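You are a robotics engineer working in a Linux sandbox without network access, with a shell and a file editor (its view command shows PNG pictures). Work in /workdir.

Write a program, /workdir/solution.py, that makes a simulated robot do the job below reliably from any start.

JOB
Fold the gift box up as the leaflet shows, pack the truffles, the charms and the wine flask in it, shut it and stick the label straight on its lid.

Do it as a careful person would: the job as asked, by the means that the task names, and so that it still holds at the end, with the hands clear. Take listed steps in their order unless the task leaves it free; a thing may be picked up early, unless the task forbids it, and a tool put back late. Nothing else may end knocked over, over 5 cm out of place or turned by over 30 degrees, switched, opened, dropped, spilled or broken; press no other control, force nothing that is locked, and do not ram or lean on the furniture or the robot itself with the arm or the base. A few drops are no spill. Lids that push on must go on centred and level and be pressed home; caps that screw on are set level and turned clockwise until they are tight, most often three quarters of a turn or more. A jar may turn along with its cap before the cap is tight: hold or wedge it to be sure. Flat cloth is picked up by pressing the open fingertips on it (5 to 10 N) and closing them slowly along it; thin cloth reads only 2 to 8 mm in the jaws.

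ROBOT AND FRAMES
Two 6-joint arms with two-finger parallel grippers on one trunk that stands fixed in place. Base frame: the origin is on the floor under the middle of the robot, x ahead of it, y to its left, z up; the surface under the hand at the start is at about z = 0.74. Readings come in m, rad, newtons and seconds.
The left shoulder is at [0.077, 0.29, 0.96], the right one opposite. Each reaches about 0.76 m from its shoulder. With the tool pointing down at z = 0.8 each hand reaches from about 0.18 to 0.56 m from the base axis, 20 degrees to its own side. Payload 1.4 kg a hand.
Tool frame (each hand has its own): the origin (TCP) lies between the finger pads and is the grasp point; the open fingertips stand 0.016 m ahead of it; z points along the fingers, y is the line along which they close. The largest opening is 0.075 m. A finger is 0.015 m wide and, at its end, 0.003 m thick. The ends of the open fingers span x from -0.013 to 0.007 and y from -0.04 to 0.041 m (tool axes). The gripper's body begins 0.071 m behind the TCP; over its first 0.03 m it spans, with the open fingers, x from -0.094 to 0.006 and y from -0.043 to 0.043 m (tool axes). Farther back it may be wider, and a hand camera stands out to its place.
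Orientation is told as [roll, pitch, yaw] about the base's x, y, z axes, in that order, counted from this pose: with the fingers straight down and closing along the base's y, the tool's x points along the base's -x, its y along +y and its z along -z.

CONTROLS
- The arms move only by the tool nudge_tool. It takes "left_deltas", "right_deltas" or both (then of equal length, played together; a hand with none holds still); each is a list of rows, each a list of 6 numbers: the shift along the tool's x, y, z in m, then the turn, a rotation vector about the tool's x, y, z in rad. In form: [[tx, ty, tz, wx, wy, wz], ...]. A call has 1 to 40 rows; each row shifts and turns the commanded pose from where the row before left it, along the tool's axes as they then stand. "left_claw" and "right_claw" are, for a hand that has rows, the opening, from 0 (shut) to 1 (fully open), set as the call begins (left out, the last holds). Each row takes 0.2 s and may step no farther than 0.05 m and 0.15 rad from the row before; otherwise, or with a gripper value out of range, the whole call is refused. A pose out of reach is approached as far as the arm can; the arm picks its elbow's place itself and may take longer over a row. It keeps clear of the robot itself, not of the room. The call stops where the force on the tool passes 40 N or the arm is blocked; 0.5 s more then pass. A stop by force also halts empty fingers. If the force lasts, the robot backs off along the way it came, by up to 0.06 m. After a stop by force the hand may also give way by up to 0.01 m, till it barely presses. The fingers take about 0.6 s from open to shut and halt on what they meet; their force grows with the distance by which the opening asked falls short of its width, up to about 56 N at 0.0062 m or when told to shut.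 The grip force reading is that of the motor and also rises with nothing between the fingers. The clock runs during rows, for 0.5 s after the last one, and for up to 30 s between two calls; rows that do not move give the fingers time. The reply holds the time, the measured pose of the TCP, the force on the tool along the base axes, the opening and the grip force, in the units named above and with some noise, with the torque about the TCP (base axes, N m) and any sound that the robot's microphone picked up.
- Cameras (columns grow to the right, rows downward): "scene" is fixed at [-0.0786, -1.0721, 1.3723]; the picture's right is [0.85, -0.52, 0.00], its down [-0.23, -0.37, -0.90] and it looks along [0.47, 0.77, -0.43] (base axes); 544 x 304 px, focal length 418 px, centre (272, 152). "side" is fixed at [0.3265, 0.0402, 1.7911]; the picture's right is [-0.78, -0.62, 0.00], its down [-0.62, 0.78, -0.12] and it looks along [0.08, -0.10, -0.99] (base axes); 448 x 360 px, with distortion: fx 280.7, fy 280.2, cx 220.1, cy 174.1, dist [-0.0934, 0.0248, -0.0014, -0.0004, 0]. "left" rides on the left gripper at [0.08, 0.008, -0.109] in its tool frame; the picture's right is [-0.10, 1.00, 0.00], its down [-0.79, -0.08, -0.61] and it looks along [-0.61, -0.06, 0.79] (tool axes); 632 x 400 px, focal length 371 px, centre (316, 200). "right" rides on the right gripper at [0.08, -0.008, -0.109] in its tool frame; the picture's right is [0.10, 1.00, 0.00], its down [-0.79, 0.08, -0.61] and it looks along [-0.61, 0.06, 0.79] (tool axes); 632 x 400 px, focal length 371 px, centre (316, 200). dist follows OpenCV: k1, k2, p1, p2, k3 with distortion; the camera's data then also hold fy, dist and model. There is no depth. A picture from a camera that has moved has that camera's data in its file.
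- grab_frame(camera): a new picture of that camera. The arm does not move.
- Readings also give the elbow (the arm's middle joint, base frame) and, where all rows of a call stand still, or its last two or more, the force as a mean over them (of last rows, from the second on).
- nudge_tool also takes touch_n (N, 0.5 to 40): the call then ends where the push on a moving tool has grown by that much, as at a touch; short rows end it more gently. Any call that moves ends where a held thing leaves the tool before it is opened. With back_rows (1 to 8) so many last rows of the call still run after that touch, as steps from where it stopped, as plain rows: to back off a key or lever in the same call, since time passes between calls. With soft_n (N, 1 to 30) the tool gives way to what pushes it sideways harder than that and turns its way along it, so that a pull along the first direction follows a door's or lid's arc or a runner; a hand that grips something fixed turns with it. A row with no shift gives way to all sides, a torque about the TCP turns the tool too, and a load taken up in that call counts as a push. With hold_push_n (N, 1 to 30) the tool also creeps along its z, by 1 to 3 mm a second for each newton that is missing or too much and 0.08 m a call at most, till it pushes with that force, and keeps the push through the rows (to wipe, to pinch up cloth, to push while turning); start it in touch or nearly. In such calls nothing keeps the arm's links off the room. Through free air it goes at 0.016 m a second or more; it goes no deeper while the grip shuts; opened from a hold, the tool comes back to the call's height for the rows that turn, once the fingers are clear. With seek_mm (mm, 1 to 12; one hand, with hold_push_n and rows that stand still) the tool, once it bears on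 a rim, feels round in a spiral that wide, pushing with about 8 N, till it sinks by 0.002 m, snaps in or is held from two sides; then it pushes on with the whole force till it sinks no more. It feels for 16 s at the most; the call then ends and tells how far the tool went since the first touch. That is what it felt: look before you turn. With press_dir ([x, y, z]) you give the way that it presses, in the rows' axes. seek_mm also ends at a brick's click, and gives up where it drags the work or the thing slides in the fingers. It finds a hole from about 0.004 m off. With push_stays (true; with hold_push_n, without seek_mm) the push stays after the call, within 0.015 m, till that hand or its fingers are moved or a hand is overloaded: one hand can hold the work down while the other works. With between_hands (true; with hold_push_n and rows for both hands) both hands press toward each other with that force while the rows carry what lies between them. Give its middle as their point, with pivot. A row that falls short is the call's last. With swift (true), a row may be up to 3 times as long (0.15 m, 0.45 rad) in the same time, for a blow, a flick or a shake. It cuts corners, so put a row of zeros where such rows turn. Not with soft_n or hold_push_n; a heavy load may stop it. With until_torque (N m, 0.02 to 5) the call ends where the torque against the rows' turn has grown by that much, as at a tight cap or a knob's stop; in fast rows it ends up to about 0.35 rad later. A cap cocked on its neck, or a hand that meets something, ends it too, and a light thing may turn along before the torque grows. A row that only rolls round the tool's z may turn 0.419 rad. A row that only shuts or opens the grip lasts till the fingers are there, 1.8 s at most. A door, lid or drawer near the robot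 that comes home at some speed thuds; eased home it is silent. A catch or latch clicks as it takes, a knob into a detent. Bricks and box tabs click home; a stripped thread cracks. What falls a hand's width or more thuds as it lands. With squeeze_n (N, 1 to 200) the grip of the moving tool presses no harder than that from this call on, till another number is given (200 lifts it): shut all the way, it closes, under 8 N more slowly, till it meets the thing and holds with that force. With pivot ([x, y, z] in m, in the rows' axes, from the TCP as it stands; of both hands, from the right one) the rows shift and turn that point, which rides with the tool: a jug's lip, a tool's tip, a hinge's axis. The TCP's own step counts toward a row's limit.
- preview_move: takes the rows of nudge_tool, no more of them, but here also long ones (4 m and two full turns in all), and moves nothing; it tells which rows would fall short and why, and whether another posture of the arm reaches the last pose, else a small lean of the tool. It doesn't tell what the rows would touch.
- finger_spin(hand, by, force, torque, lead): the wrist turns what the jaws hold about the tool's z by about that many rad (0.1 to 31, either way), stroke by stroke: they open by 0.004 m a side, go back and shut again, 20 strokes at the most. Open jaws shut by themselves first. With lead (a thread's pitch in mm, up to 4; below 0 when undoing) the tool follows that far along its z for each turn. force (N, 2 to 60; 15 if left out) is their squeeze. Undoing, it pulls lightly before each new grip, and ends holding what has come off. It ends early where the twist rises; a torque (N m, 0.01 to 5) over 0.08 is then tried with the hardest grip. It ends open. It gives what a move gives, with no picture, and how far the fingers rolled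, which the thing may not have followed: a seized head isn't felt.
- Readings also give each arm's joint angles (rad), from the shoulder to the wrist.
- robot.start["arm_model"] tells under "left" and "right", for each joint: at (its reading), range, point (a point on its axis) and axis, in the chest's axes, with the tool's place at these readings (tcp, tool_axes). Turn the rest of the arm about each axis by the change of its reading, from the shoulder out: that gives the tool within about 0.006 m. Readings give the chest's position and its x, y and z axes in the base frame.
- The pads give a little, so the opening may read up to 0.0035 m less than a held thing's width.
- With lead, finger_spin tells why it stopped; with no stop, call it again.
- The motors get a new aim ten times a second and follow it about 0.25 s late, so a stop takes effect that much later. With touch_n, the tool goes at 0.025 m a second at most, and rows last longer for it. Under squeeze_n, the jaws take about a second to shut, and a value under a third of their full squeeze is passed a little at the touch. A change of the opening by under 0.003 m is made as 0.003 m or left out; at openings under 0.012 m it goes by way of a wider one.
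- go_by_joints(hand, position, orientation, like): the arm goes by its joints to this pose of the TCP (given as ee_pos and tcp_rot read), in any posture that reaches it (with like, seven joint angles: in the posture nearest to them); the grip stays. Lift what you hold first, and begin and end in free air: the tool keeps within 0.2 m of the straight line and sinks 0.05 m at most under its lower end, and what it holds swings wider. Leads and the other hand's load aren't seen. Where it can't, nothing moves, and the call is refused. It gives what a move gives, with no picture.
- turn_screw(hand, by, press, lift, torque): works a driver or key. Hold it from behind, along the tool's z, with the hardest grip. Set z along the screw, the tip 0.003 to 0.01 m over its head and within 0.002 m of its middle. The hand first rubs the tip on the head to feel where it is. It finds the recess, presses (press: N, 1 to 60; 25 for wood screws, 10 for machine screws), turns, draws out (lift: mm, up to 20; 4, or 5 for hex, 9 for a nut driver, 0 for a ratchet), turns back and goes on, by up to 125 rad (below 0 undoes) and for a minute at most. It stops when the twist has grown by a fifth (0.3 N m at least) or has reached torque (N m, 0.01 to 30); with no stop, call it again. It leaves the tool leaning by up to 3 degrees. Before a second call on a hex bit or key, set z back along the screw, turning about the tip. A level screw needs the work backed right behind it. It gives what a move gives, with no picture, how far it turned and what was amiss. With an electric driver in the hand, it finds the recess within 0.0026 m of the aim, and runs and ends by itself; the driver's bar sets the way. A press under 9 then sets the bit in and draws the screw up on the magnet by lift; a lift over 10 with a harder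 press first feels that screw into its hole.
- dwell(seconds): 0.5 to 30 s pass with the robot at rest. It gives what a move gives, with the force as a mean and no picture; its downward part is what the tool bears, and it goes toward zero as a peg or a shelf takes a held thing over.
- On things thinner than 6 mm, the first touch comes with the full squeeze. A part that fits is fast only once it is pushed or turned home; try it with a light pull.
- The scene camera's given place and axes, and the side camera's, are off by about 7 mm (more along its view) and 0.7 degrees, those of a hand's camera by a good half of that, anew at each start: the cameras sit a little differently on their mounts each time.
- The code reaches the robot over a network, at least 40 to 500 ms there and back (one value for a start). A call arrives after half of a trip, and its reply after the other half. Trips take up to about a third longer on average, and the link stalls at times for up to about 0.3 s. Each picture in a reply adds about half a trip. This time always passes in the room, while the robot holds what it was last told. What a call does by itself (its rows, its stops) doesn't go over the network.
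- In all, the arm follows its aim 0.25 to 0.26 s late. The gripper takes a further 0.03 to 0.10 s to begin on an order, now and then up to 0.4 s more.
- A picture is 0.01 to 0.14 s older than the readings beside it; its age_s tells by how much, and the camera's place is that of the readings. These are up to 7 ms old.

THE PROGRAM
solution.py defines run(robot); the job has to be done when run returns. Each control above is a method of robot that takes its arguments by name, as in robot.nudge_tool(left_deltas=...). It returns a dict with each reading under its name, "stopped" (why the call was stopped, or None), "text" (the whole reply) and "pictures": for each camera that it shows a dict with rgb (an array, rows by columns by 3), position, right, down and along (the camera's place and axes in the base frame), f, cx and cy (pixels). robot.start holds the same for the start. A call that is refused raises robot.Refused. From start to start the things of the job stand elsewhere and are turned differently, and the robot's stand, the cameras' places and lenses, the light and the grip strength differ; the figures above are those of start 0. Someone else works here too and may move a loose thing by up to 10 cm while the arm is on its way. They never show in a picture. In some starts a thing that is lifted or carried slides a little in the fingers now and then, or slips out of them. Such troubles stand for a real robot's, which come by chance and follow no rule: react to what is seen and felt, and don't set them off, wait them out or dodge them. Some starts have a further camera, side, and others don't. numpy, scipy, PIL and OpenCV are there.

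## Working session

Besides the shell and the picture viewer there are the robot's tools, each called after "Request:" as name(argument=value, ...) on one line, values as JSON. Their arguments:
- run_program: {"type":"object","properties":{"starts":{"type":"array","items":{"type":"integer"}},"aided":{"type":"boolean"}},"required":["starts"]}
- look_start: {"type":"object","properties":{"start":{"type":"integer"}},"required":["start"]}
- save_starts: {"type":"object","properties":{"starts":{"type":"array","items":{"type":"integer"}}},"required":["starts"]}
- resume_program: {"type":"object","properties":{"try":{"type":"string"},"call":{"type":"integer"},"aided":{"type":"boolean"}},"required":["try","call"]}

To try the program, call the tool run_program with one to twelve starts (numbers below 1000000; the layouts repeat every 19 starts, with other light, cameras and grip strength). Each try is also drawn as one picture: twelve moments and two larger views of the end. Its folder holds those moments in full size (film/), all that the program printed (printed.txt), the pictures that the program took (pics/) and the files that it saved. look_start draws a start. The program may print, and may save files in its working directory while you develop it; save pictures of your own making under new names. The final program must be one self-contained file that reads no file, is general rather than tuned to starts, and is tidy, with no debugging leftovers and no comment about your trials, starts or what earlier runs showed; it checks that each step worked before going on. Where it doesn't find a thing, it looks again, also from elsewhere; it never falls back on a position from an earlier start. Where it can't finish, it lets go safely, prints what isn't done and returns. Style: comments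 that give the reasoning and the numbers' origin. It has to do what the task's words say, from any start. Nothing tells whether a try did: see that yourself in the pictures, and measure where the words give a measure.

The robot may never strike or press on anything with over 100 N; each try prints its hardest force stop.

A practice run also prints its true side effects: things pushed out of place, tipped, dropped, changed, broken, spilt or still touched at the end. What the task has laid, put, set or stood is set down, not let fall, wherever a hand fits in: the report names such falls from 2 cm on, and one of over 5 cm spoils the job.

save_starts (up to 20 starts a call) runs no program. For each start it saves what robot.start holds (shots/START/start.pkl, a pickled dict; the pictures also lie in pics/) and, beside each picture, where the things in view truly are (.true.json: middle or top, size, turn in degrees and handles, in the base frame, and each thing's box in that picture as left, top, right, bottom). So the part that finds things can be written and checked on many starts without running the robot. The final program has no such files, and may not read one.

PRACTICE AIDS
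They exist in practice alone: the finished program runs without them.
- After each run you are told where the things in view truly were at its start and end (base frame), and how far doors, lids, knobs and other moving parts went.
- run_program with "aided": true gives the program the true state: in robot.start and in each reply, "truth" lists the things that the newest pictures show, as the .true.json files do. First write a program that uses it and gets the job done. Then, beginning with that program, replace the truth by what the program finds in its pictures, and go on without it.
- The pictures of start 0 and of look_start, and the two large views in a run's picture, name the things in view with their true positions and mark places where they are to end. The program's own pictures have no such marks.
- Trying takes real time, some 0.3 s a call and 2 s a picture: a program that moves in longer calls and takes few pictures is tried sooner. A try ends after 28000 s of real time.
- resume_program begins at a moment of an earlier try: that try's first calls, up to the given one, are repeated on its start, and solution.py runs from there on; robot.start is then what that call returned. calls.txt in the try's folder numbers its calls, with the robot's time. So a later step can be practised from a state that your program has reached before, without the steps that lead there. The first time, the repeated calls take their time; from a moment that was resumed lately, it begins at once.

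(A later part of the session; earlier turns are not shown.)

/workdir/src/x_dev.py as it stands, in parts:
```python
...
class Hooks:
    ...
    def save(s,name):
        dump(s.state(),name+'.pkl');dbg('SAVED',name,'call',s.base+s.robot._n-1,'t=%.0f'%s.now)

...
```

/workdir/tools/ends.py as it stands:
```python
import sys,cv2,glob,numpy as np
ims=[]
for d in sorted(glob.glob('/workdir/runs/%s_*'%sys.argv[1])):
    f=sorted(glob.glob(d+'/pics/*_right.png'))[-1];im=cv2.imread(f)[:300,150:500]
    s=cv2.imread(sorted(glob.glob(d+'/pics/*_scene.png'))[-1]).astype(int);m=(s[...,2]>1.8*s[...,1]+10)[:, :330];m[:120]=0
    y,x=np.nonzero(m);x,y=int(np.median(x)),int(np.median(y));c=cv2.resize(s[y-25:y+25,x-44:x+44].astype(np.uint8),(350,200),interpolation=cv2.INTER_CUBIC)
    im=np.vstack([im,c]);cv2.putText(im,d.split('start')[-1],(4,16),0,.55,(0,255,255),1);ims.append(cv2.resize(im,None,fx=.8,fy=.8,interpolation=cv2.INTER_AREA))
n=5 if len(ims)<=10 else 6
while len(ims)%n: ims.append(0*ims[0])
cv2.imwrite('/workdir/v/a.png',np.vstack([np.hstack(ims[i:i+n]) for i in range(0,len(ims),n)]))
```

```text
truly, at the start (base frame, m): gift box middle [0.268, -0.057, 0.741], turned -101.0 degrees; truffles middle [0.369, 0.296, 0.753], turned -98.0 degrees; gift box inside top [0.272, -0.057, 0.743], turned -101.0 degrees; charms middle [0.285, 0.308, 0.753], turned -98.0 degrees; wine flask middle [0.453, 0.283, 0.755], turned -8.0 degrees; label middle [0.305, -0.456, 0.815], turned -85.0 degrees; gift box back wall middle [0.359, -0.075, 0.741], turned to -0.0 degrees (shut 90.0, open 0.0); gift box right back ear middle [0.335, -0.187, 0.741], turned to 0.0 degrees (shut 90.0, open 0.0); gift box right outer wall middle [0.243, -0.183, 0.741], turned to -0.0 degrees (shut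 90.0, open 0.0); gift box right wall top middle [0.236, -0.221, 0.741], turned to 0.0 degrees (shut 90.0, open 0.0); gift box lid middle [0.447, -0.092, 0.741], turned to -0.0 degrees (shut 90.0, open 0.0); gift box right lid wing middle [0.426, -0.198, 0.741], turned to 0.0 degrees (shut 90.0, open 0.0); gift box left inner wall middle [0.309, 0.146, 0.741], turned to 0.0 degrees (shut 90.0, open 0.0); gift box front wall middle [0.178, -0.039, 0.741], turned to 0.0 degrees (shut 90.0, open 0.0); gift box right front ear middle [0.157, -0.152, 0.741], turned to -0.0 degrees (shut 90.0, open 0.0); gift box left wall top middle [0.301, 0.108, 0.741], turned to 0.0 degrees (shut 90.0, open 0.0)
truly, at the end (base frame, m): gift box middle [0.365, 0.006, 0.741], turned -69.0 degrees; gift box inside top [0.368, 0.007, 0.743], turned -69.0 degrees; charms middle [0.367, 0.002, 0.768], turned -70.0 degrees; label middle [0.37, -0.016, 0.812], turned -71.0 degrees; gift tray middle [0.369, 0.296, 0.746], turned -98.0 degrees; label feeder middle [0.348, -0.453, 0.777], turned -85.0 degrees; gift box left wall top middle [0.333, 0.09, 0.812], turned to 91.6 degrees (shut 90.0, open 0.0); gift box left back ear middle [0.362, 0.101, 0.775], turned to 89.5 degrees (shut 90.0, open 0.0); gift box left outer wall middle [0.332, 0.093, 0.777], turned to 89.6 degrees (shut 90.0, open 0.0); gift box left inner wall middle [0.334, 0.086, 0.777], turned to 87.8 degrees (shut 90.0, open 0.0); gift box left lid wing middle [0.338, 0.082, 0.784], turned to 92.3 degrees (shut 90.0, open 0.0); gift box left front ear middle [0.303, 0.079, 0.776], turned to 89.5 degrees (shut 90.0, open 0.0); gift box right front ear middle [0.367, -0.09, 0.776], turned to 89.5 degrees (shut 90.0, open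 0.0); gift box right wall top middle [0.396, -0.079, 0.812], turned to 92.9 degrees (shut 90.0, open 0.0); gift box right outer wall middle [0.397, -0.082, 0.777], turned to 89.6 degrees (shut 90.0, open 0.0); gift box right inner wall middle [0.395, -0.075, 0.777], turned to 86.5 degrees (shut 90.0, open 0.0)
truly, parts that move: gift box back wall turns from 90 (shut) to 0 (open) degrees: -0 at the start, -0.1 to 138.5 on the way, 90.9 at the end; gift box right back ear turns from 90 (shut) to 0 (open) degrees: 0 at the start, -0.2 to 143.4 on the way, 89.5 at the end; gift box right outer wall turns from 90 (shut) to 0 (open) degrees: -0 at the start, -3.9 to 90.4 on the way, 89.6 at the end; gift box right wall top turns from 90 (shut) to 0 (open) degrees: 0 at the start, 0 to 99.4 on the way, 92.9 at the end; gift box lid turns from 90 (shut) to 0 (open) degrees: -0 at the start, -33.9 to 91.5 on the way, 91.5 at the end; gift box right lid wing turns from 90 (shut) to 0 (open) degrees: 0 at the start, -1.4 to 160.8 on the way, 92 at the end; gift box left inner wall turns from 90 (shut) to 0 (open) degrees: 0 at the start, 0 to 112.5 on the way, 87.8 at the end; gift box front wall turns from 90 (shut) to 0 (open) degrees: 0 at the start, -39.7 to 147.4 on the way, 89.4 at the end

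start 353: the program ran to its end; ended at 1049 s after 412 calls; force stops 0; side effects: none; picture: runs/173_start353/film.png
truly, at the start (base frame, m): gift box middle [0.414, -0.035, 0.741], turned -122.0 degrees; truffles middle [0.423, 0.36, 0.753], turned -98.0 degrees; gift box inside top [0.418, -0.037, 0.743], turned -122.0 degrees; charms middle [0.339, 0.372, 0.753], turned -98.0 degrees; wine flask middle [0.507, 0.347, 0.755], turned -8.0 degrees; label middle [0.447, -0.317, 0.815], turned -121.0 degrees; label feeder middle [0.484, -0.339, 0.777], turned -121.0 degrees; gift box right inner wall middle [0.307, -0.21, 0.741], turned to 0.0 degrees (shut 90.0, open 0.0); gift tray middle [0.423, 0.36, 0.746], turned -98.0 degrees; gift box right wall top middle [0.327, -0.178, 0.741], turned to 0.0 degrees (shut 90.0, open 0.0); gift box right back ear middle [0.431, -0.18, 0.741], turned to 0.0 degrees (shut 90.0, open 0.0); gift box right outer wall middle [0.347, -0.144, 0.741], turned to -0.0 degrees (shut 90.0, open 0.0); gift box right lid wing middle [0.513, -0.222, 0.741], turned to 0.0 degrees (shut 90.0, open 0.0); gift box right front ear middle [0.277, -0.085, 0.741], turned to -0.0 degrees (shut 90.0, open 0.0); gift box back wall middle [0.493, -0.083, 0.741], turned to -0.0 degrees (shut 90.0, open 0.0)
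truly, at the end (base frame, m): gift box middle [0.341, -0.002, 0.741], turned -81.0 degrees; truffles middle [0.341, 0.005, 0.751], turned -81.0 degrees; gift box inside top [0.345, -0.001, 0.743], turned -81.0 degrees; charms middle [0.34, 0.0, 0.768], turned 99.0 degrees; wine flask middle [0.341, 0.0, 0.786], turned 9.0 degrees; label middle [0.342, -0.02, 0.812], turned -81.0 degrees; gift tray middle [0.423, 0.36, 0.746], turned -98.0 degrees; label feeder middle [0.484, -0.339, 0.777], turned -121.0 degrees; gift box left wall top middle [0.327, 0.087, 0.812], turned to 91.7 degrees (shut 90.0, open 0.0); gift box right wall top middle [0.355, -0.091, 0.812], turned to 93.0 degrees (shut 90.0, open 0.0); gift box left outer wall middle [0.326, 0.091, 0.777], turned to 89.6 degrees (shut 90.0, open 0.0); gift box right front ear middle [0.324, -0.096, 0.776], turned to 89.5 degrees (shut 90.0, open 0.0); gift box left back ear middle [0.357, 0.092, 0.775], turned to 89.5 degrees (shut 90.0, open 0.0); gift box right outer wall middle [0.356, -0.094, 0.777], turned to 89.6 degrees (shut 90.0, open 0.0); gift box left inner wall middle [0.327, 0.084, 0.777], turned to 87.7 degrees (shut 90.0, open 0.0); gift box left lid wing middle [0.33, 0.079, 0.784], turned to 91.7 degrees (shut 90.0, open 0.0)
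truly, parts that move: gift box right inner wall turns from 90 (shut) to 0 (open) degrees: 0 at the start, 0 to 102.9 on the way, 86.4 at the end; gift box right wall top turns from 90 (shut) to 0 (open) degrees: 0 at the start, 0 to 99.5 on the way, 93 at the end; gift box right back ear turns from 90 (shut) to 0 (open) degrees: 0 at the start, -0.5 to 142.6 on the way, 89.5 at the end; gift box right outer wall turns from 90 (shut) to 0 (open) degrees: -0 at the start, -4 to 90.4 on the way, 89.6 at the end; gift box right lid wing turns from 90 (shut) to 0 (open) degrees: 0 at the start, -1.4 to 161.9 on the way, 93.4 at the end; gift box right front ear turns from 90 (shut) to 0 (open) degrees: -0 at the start, -27.9 to 143.6 on the way, 89.5 at the end; gift box back wall turns from 90 (shut) to 0 (open) degrees: -0 at the start, -0 to 138.9 on the way, 90.9 at the end; gift box left front ear turns from 90 (shut) to 0 (open) degrees: -0 at the start, -27.9 to 147 on the way, 89.5 at the end

start 372: the program ran to its end; ended at 941 s after 421 calls; force stops 0; side effects: none; picture: runs/173_start372/film.png
truly, at the start (base frame, m): gift box middle [0.414, -0.034, 0.741], turned -122.0 degrees; truffles middle [0.423, 0.36, 0.753], turned -98.0 degrees; gift box inside top [0.418, -0.036, 0.743], turned -122.0 degrees; charms middle [0.339, 0.372, 0.753], turned -98.0 degrees; wine flask middle [0.507, 0.347, 0.755], turned -8.0 degrees; label middle [0.447, -0.316, 0.815], turned -121.0 degrees; gift box right front ear middle [0.277, -0.085, 0.741], turned to -0.0 degrees (shut 90.0, open 0.0); gift box right outer wall middle [0.347, -0.144, 0.741], turned to -0.0 degrees (shut 90.0, open 0.0); gift box right wall top middle [0.327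, -0.177, 0.741], turned to 0.0 degrees (shut 90.0, open 0.0); door lever middle [0.039, 0.622, 1.021], turned to -0.0 degrees (shut 0.0, open 40.0); gift box front wall middle [0.336, 0.014, 0.741], turned to 0.0 degrees (shut 90.0, open 0.0); gift box right inner wall middle [0.307, -0.21, 0.741], turned to 0.0 degrees (shut 90.0, open 0.0); gift box right back ear middle [0.431, -0.18, 0.741], turned to 0.0 degrees (shut 90.0, open 0.0); gift box back wall middle [0.493, -0.083, 0.741], turned to -0.0 degrees (shut 90.0, open 0.0); gift box left front ear middle [0.397, 0.111, 0.741], turned to -0.0 degrees (shut 90.0, open 0.0); gift box left outer wall middle [0.482, 0.076, 0.741], turned to -0.0 degrees (shut 90.0, open 0.0)
truly, at the end (base frame, m): gift box middle [0.34, 0.0, 0.741], turned -81.0 degrees; truffles middle [0.342, 0.006, 0.751], turned -81.0 degrees; gift box inside top [0.344, 0.001, 0.743], turned -81.0 degrees; charms middle [0.344, -0.002, 0.768], turned -79.0 degrees; wine flask middle [0.345, -0.002, 0.786], turned 8.0 degrees; label middle [0.339, -0.017, 0.812], turned -83.0 degrees; gift tray middle [0.423, 0.36, 0.746], turned -98.0 degrees; label feeder middle [0.484, -0.338, 0.777], turned -121.0 degrees; gift box left wall top middle [0.327, 0.089, 0.812], turned to 91.6 degrees (shut 90.0, open 0.0); gift box right wall top middle [0.354, -0.089, 0.812], turned to 93.0 degrees (shut 90.0, open 0.0); gift box left outer wall middle [0.326, 0.093, 0.777], turned to 89.6 degrees (shut 90.0, open 0.0); gift box right front ear middle [0.322, -0.094, 0.776], turned to 89.5 degrees (shut 90.0, open 0.0); gift box left back ear middle [0.357, 0.094, 0.775], turned to 89.5 degrees (shut 90.0, open 0.0); gift box right outer wall middle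 [0.354, -0.092, 0.777], turned to 89.6 degrees (shut 90.0, open 0.0); gift box left inner wall middle [0.327, 0.086, 0.777], turned to 87.8 degrees (shut 90.0, open 0.0); gift box left lid wing middle [0.33, 0.081, 0.784], turned to 92.0 degrees (shut 90.0, open 0.0)
truly, parts that move: gift box right front ear turns from 90 (shut) to 0 (open) degrees: -0 at the start, -32.5 to 147 on the way, 89.5 at the end; gift box right outer wall turns from 90 (shut) to 0 (open) degrees: -0 at the start, -4.1 to 90.4 on the way, 89.6 at the end; gift box right wall top turns from 90 (shut) to 0 (open) degrees: 0 at the start, -0.1 to 98.8 on the way, 93 at the end; door lever turns from 0 (shut) to 40 (open) degrees: -0 at the start, -0 to -0 on the way, -0 at the end; gift box front wall turns from 90 (shut) to 0 (open) degrees: 0 at the start, -44.1 to 148.3 on the way, 89.4 at the end; gift box right inner wall turns from 90 (shut) to 0 (open) degrees: 0 at the start, -0.1 to 106.2 on the way, 86.5 at the end; gift box right back ear turns from 90 (shut) to 0 (open) degrees: 0 at the start, -0.9 to 142.3 on the way, 89.5 at the end; gift box back wall turns from 90 (shut) to 0 (open) degrees: -0 at the start, -0.1 to 139.1 on the way, 91 at the end
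```

```bash
cd /workdir; cmp solution.py old/final_v5.py && echo "solution = v5"; python3 tools/ends.py 173; for d in runs/173_*; do echo "$d: $(cat $d/printed.txt | cut -c1-60)"; done; sed -n 135,203p runs/173_start337/calls.txt | sed 's/ s nudge_tool/ n/; s/ s grab_frame/ G/' | tr '\n' ';'; ls runs/173_start337/pics/*.png | xargs -n1 basename | tail -14 | tr '\n' ' '
```

```text
solution = v5
runs/173_start337: Stopped (the left wall's tabs don't click home). Not done: f
runs/173_start338: 
runs/173_start339: 
runs/173_start340: 
runs/173_start341: 
runs/173_start342: 
runs/173_start343: 
runs/173_start346: 
runs/173_start349: 
runs/173_start352: 
runs/173_start353: 
runs/173_start372: 
135 302.8 n;136 305.2 n;137 308.1 n;138 308.1 G;139 308.3 G;140 312.7 n;141 314.5 n;142 315.7 n;143 316.7 n;144 318.9 n;145 321.9 n;146 321.9 G;147 322.1 G;148 323.2 n;149 328.9 n;150 333.0 n;151 334.2 n;152 337.0 n;153 338.2 n;154 339.2 n;155 340.7 n;156 342.1 n;157 343.1 n;158 344.7 n;159 346.8 n;160 348.2 n;161 349.8 n;162 351.4 n;163 352.6 n;164 354.0 n;165 355.8 n;166 357.6 n;167 360.0 n;168 361.6 n;169 363.0 n;170 363.9 n;171 364.7 n;172 366.1 n;173 366.9 n;174 368.3 n;175 369.1 n;176 370.5 n;177 371.3 n;178 372.6 n;179 373.4 n;180 374.2 n;181 376.0 n;182 377.8 n;183 379.6 n;184 382.0 n;185 383.6 n;186 385.0 n;187 385.8 n;188 387.3 n;189 388.1 n;190 389.5 n;191 390.3 n;192 391.9 n;193 392.8 n;194 393.5 n;195 394.9 n;196 395.8 n;197 396.6 n;198 397.9 n;199 400.4 n;200 402.2 n;201 403.6 n;202 406.4 n;124_left.png 125_scene.png 133_left.png 134_scene.png 143_left.png 144_scene.png 153_left.png 154_scene.png 157_left.png 158_scene.png 165_right.png 166_scene.png 173_left.png 174_scene.png 
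```

View /workdir/v/a.png

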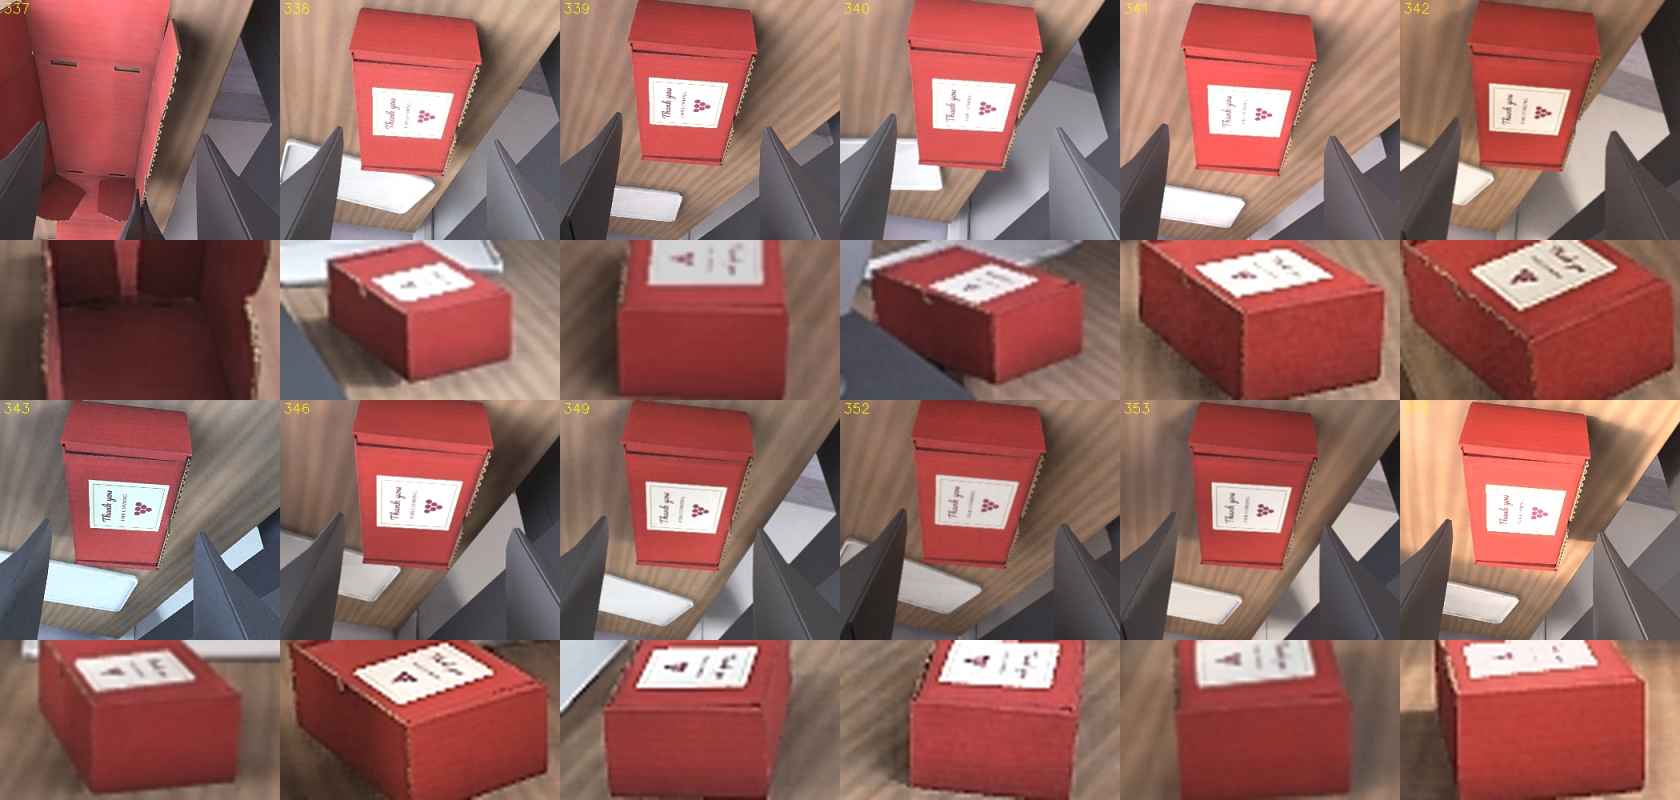

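View /workdir/runs/173_start337/film.png

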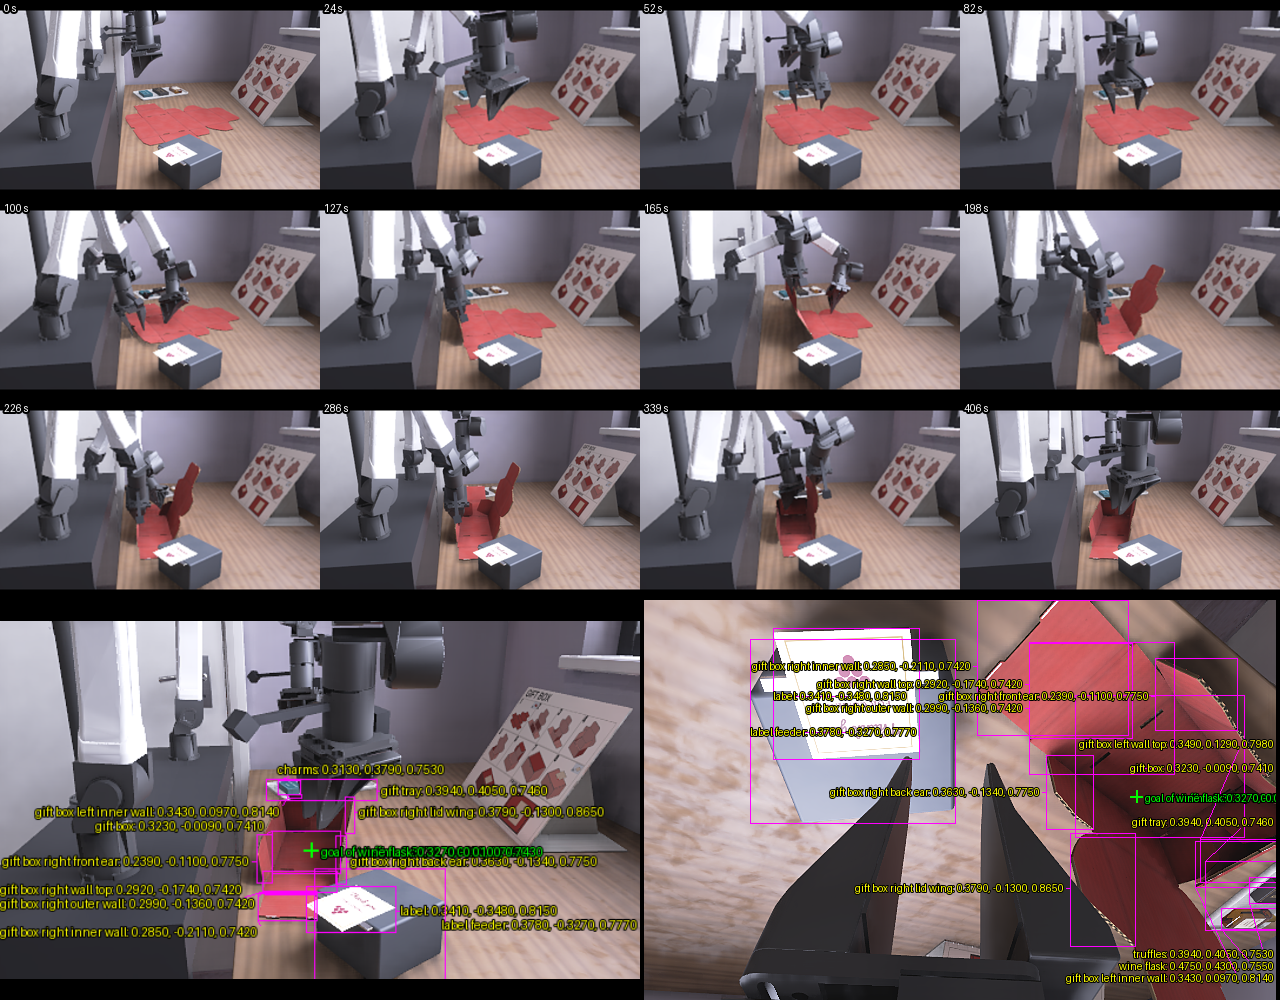

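```bash
cd /workdir && cmp solution.py old/final_v5.py && echo same && wc -l solution.py && python -m py_compile solution.py && echo compiles; grep -nE "open\(|imwrite|pickle|truth|np\.save|np\.load" solution.py; ls -dt */ | head -20; ls -d */*173* 2>/dev/null | head -30
```

```text
same
2399 solution.py
compiles
__pycache__/
runs/
old/
dev/
tools/
src/
v/
shots/
pics/
start0/
runs/173_start337
runs/173_start338
runs/173_start339
runs/173_start340
runs/173_start341
runs/173_start342
runs/173_start343
runs/173_start346
runs/173_start349
runs/173_start352
runs/173_start353
runs/173_start372
```

```bash
cd /workdir && for s in 342 352; do echo == $s; ls runs/173_start$s; ls runs/173_start$s/film; ls runs/173_start$s/pics | grep png | tail -45 | tr '\n' ' '; echo; tail -25 runs/173_start$s/printed.txt; done
```

```text
== 342
calls.txt
film
film.png
pics
printed.txt
solution.py
00_0s.png
01_71s.png
02_110s.png
03_197s.png
04_335s.png
05_436s.png
06_536s.png
07_599s.png
08_726s.png
09_834s.png
10_873s.png
11_940s.png
289_left.png 291_left.png 296_scene.png 301_left.png 304_left.png 305_scene.png 307_left.png 309_left.png 311_left.png 316_scene.png 321_left.png 324_left.png 325_scene.png 327_left.png 329_left.png 331_left.png 336_scene.png 341_left.png 344_left.png 345_scene.png 353_right.png 354_scene.png 361_right.png 362_scene.png 370_left.png 371_scene.png 378_left.png 379_scene.png 387_left.png 388_scene.png 393_left.png 394_scene.png 404_left.png 405_scene.png 408_right.png 409_scene.png 411_right.png 412_scene.png 414_right.png 424_left.png 425_scene.png 433_right.png 434_scene.png 448_right.png 449_scene.png 
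== 352
calls.txt
film
film.png
pics
printed.txt
solution.py
00_0s.png
01_69s.png
02_106s.png
03_200s.png
04_336s.png
05_458s.png
06_533s.png
07_647s.png
08_777s.png
09_869s.png
10_910s.png
11_982s.png
296_left.png 298_left.png 303_scene.png 308_left.png 311_left.png 312_scene.png 314_left.png 316_left.png 318_left.png 323_scene.png 328_left.png 331_left.png 332_scene.png 334_left.png 336_left.png 338_left.png 343_scene.png 348_left.png 351_left.png 352_scene.png 359_right.png 360_scene.png 367_right.png 368_scene.png 376_left.png 377_scene.png 384_left.png 385_scene.png 393_left.png 394_scene.png 399_left.png 400_scene.png 409_left.png 410_scene.png 413_right.png 414_scene.png 416_right.png 417_scene.png 419_right.png 429_left.png 430_scene.png 438_right.png 439_scene.png 453_right.png 454_scene.png 
```

```bash
cd /workdir && python - <<'E'
from PIL import Image, ImageDraw
sets={'342':['321_left','341_left','344_left','345_scene','353_right','354_scene'],
      '352':['328_left','348_left','351_left','352_scene','359_right','360_scene']}
W,H=520,330
sheet=Image.new('RGB',(W*3,H*4))
for k,(s,ns) in enumerate(sets.items()):
    for i,n in enumerate(ns):
        im=Image.open(f'runs/173_start{s}/pics/{n}.png').convert('RGB').resize((W,H))
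        ImageDraw.Draw(im).text((5,5),f'{s} {n}',fill=(255,0,0))
        sheet.paste(im,((i%3)*W,(2*k+i//3)*H))
sheet.save('v/check_342_352.png')
E
```

```text
(no output)
```

View /workdir/v/check_342_352.png

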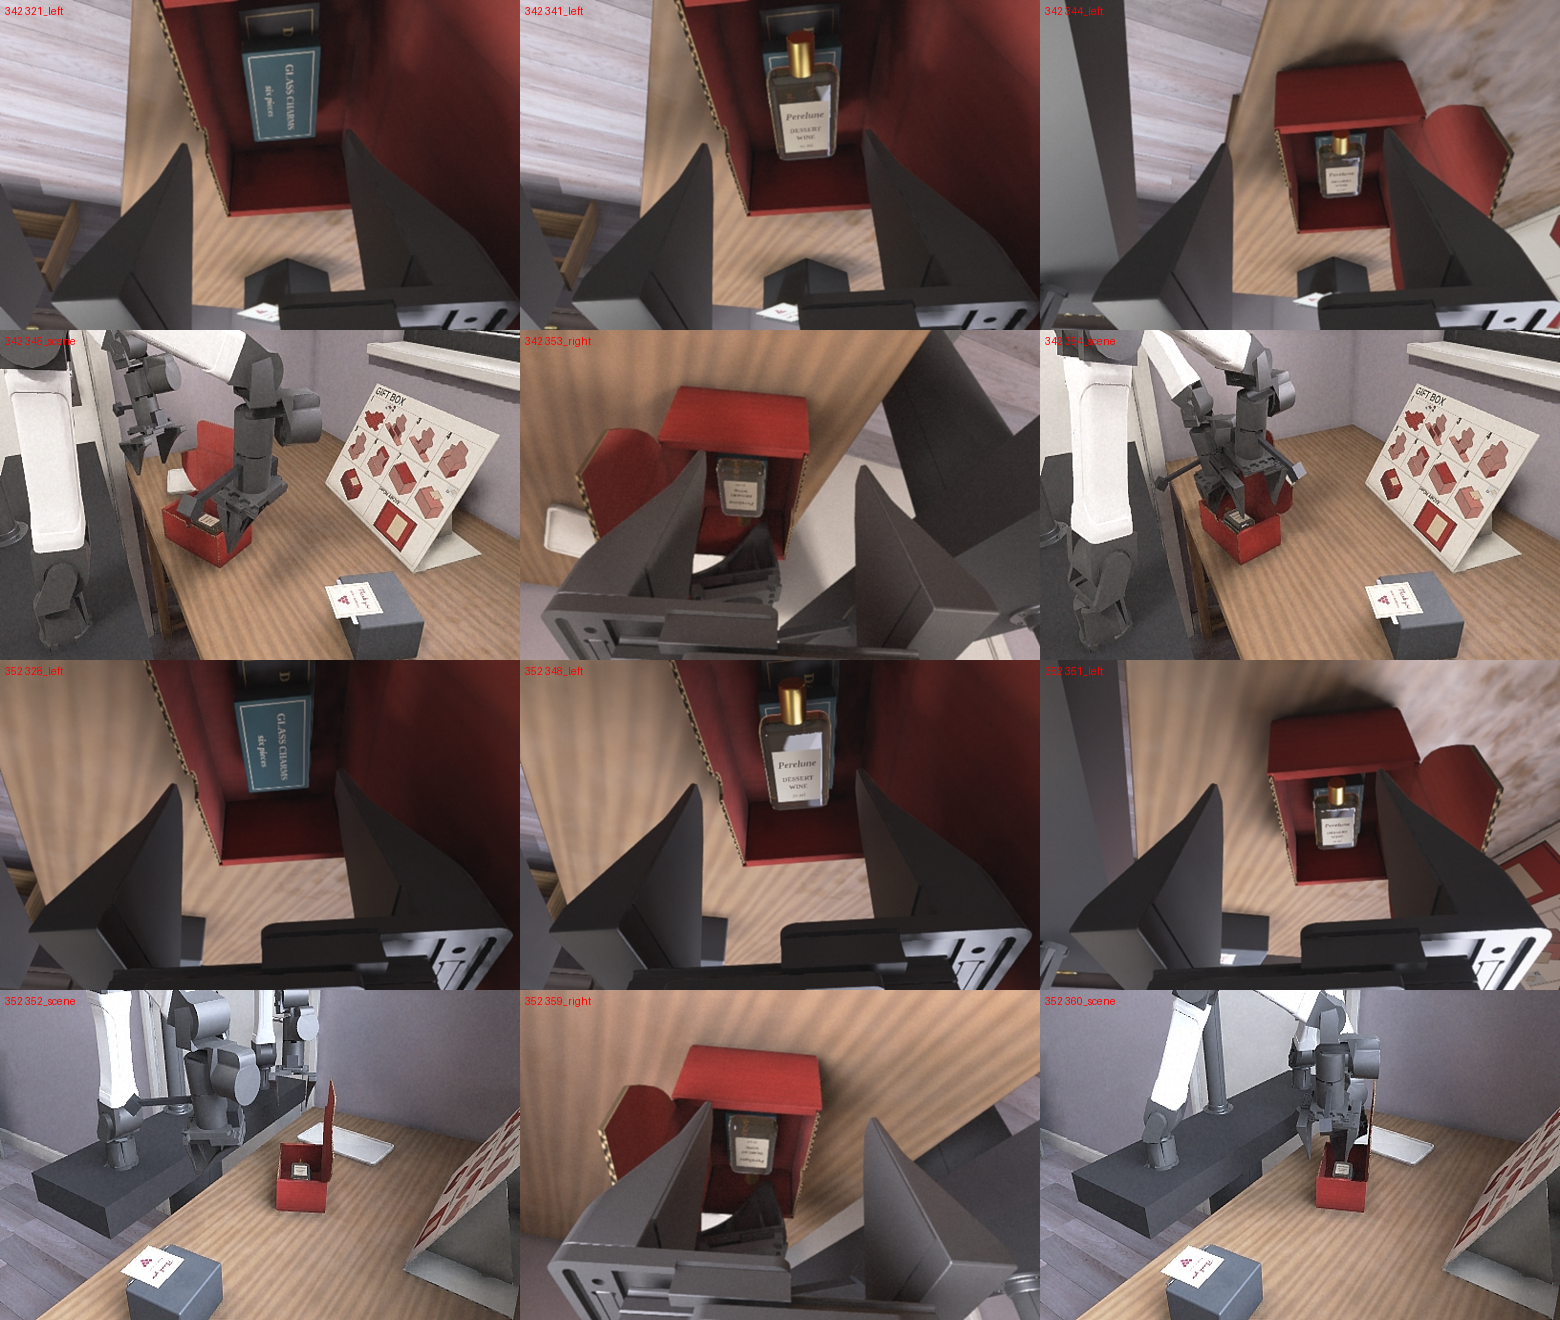

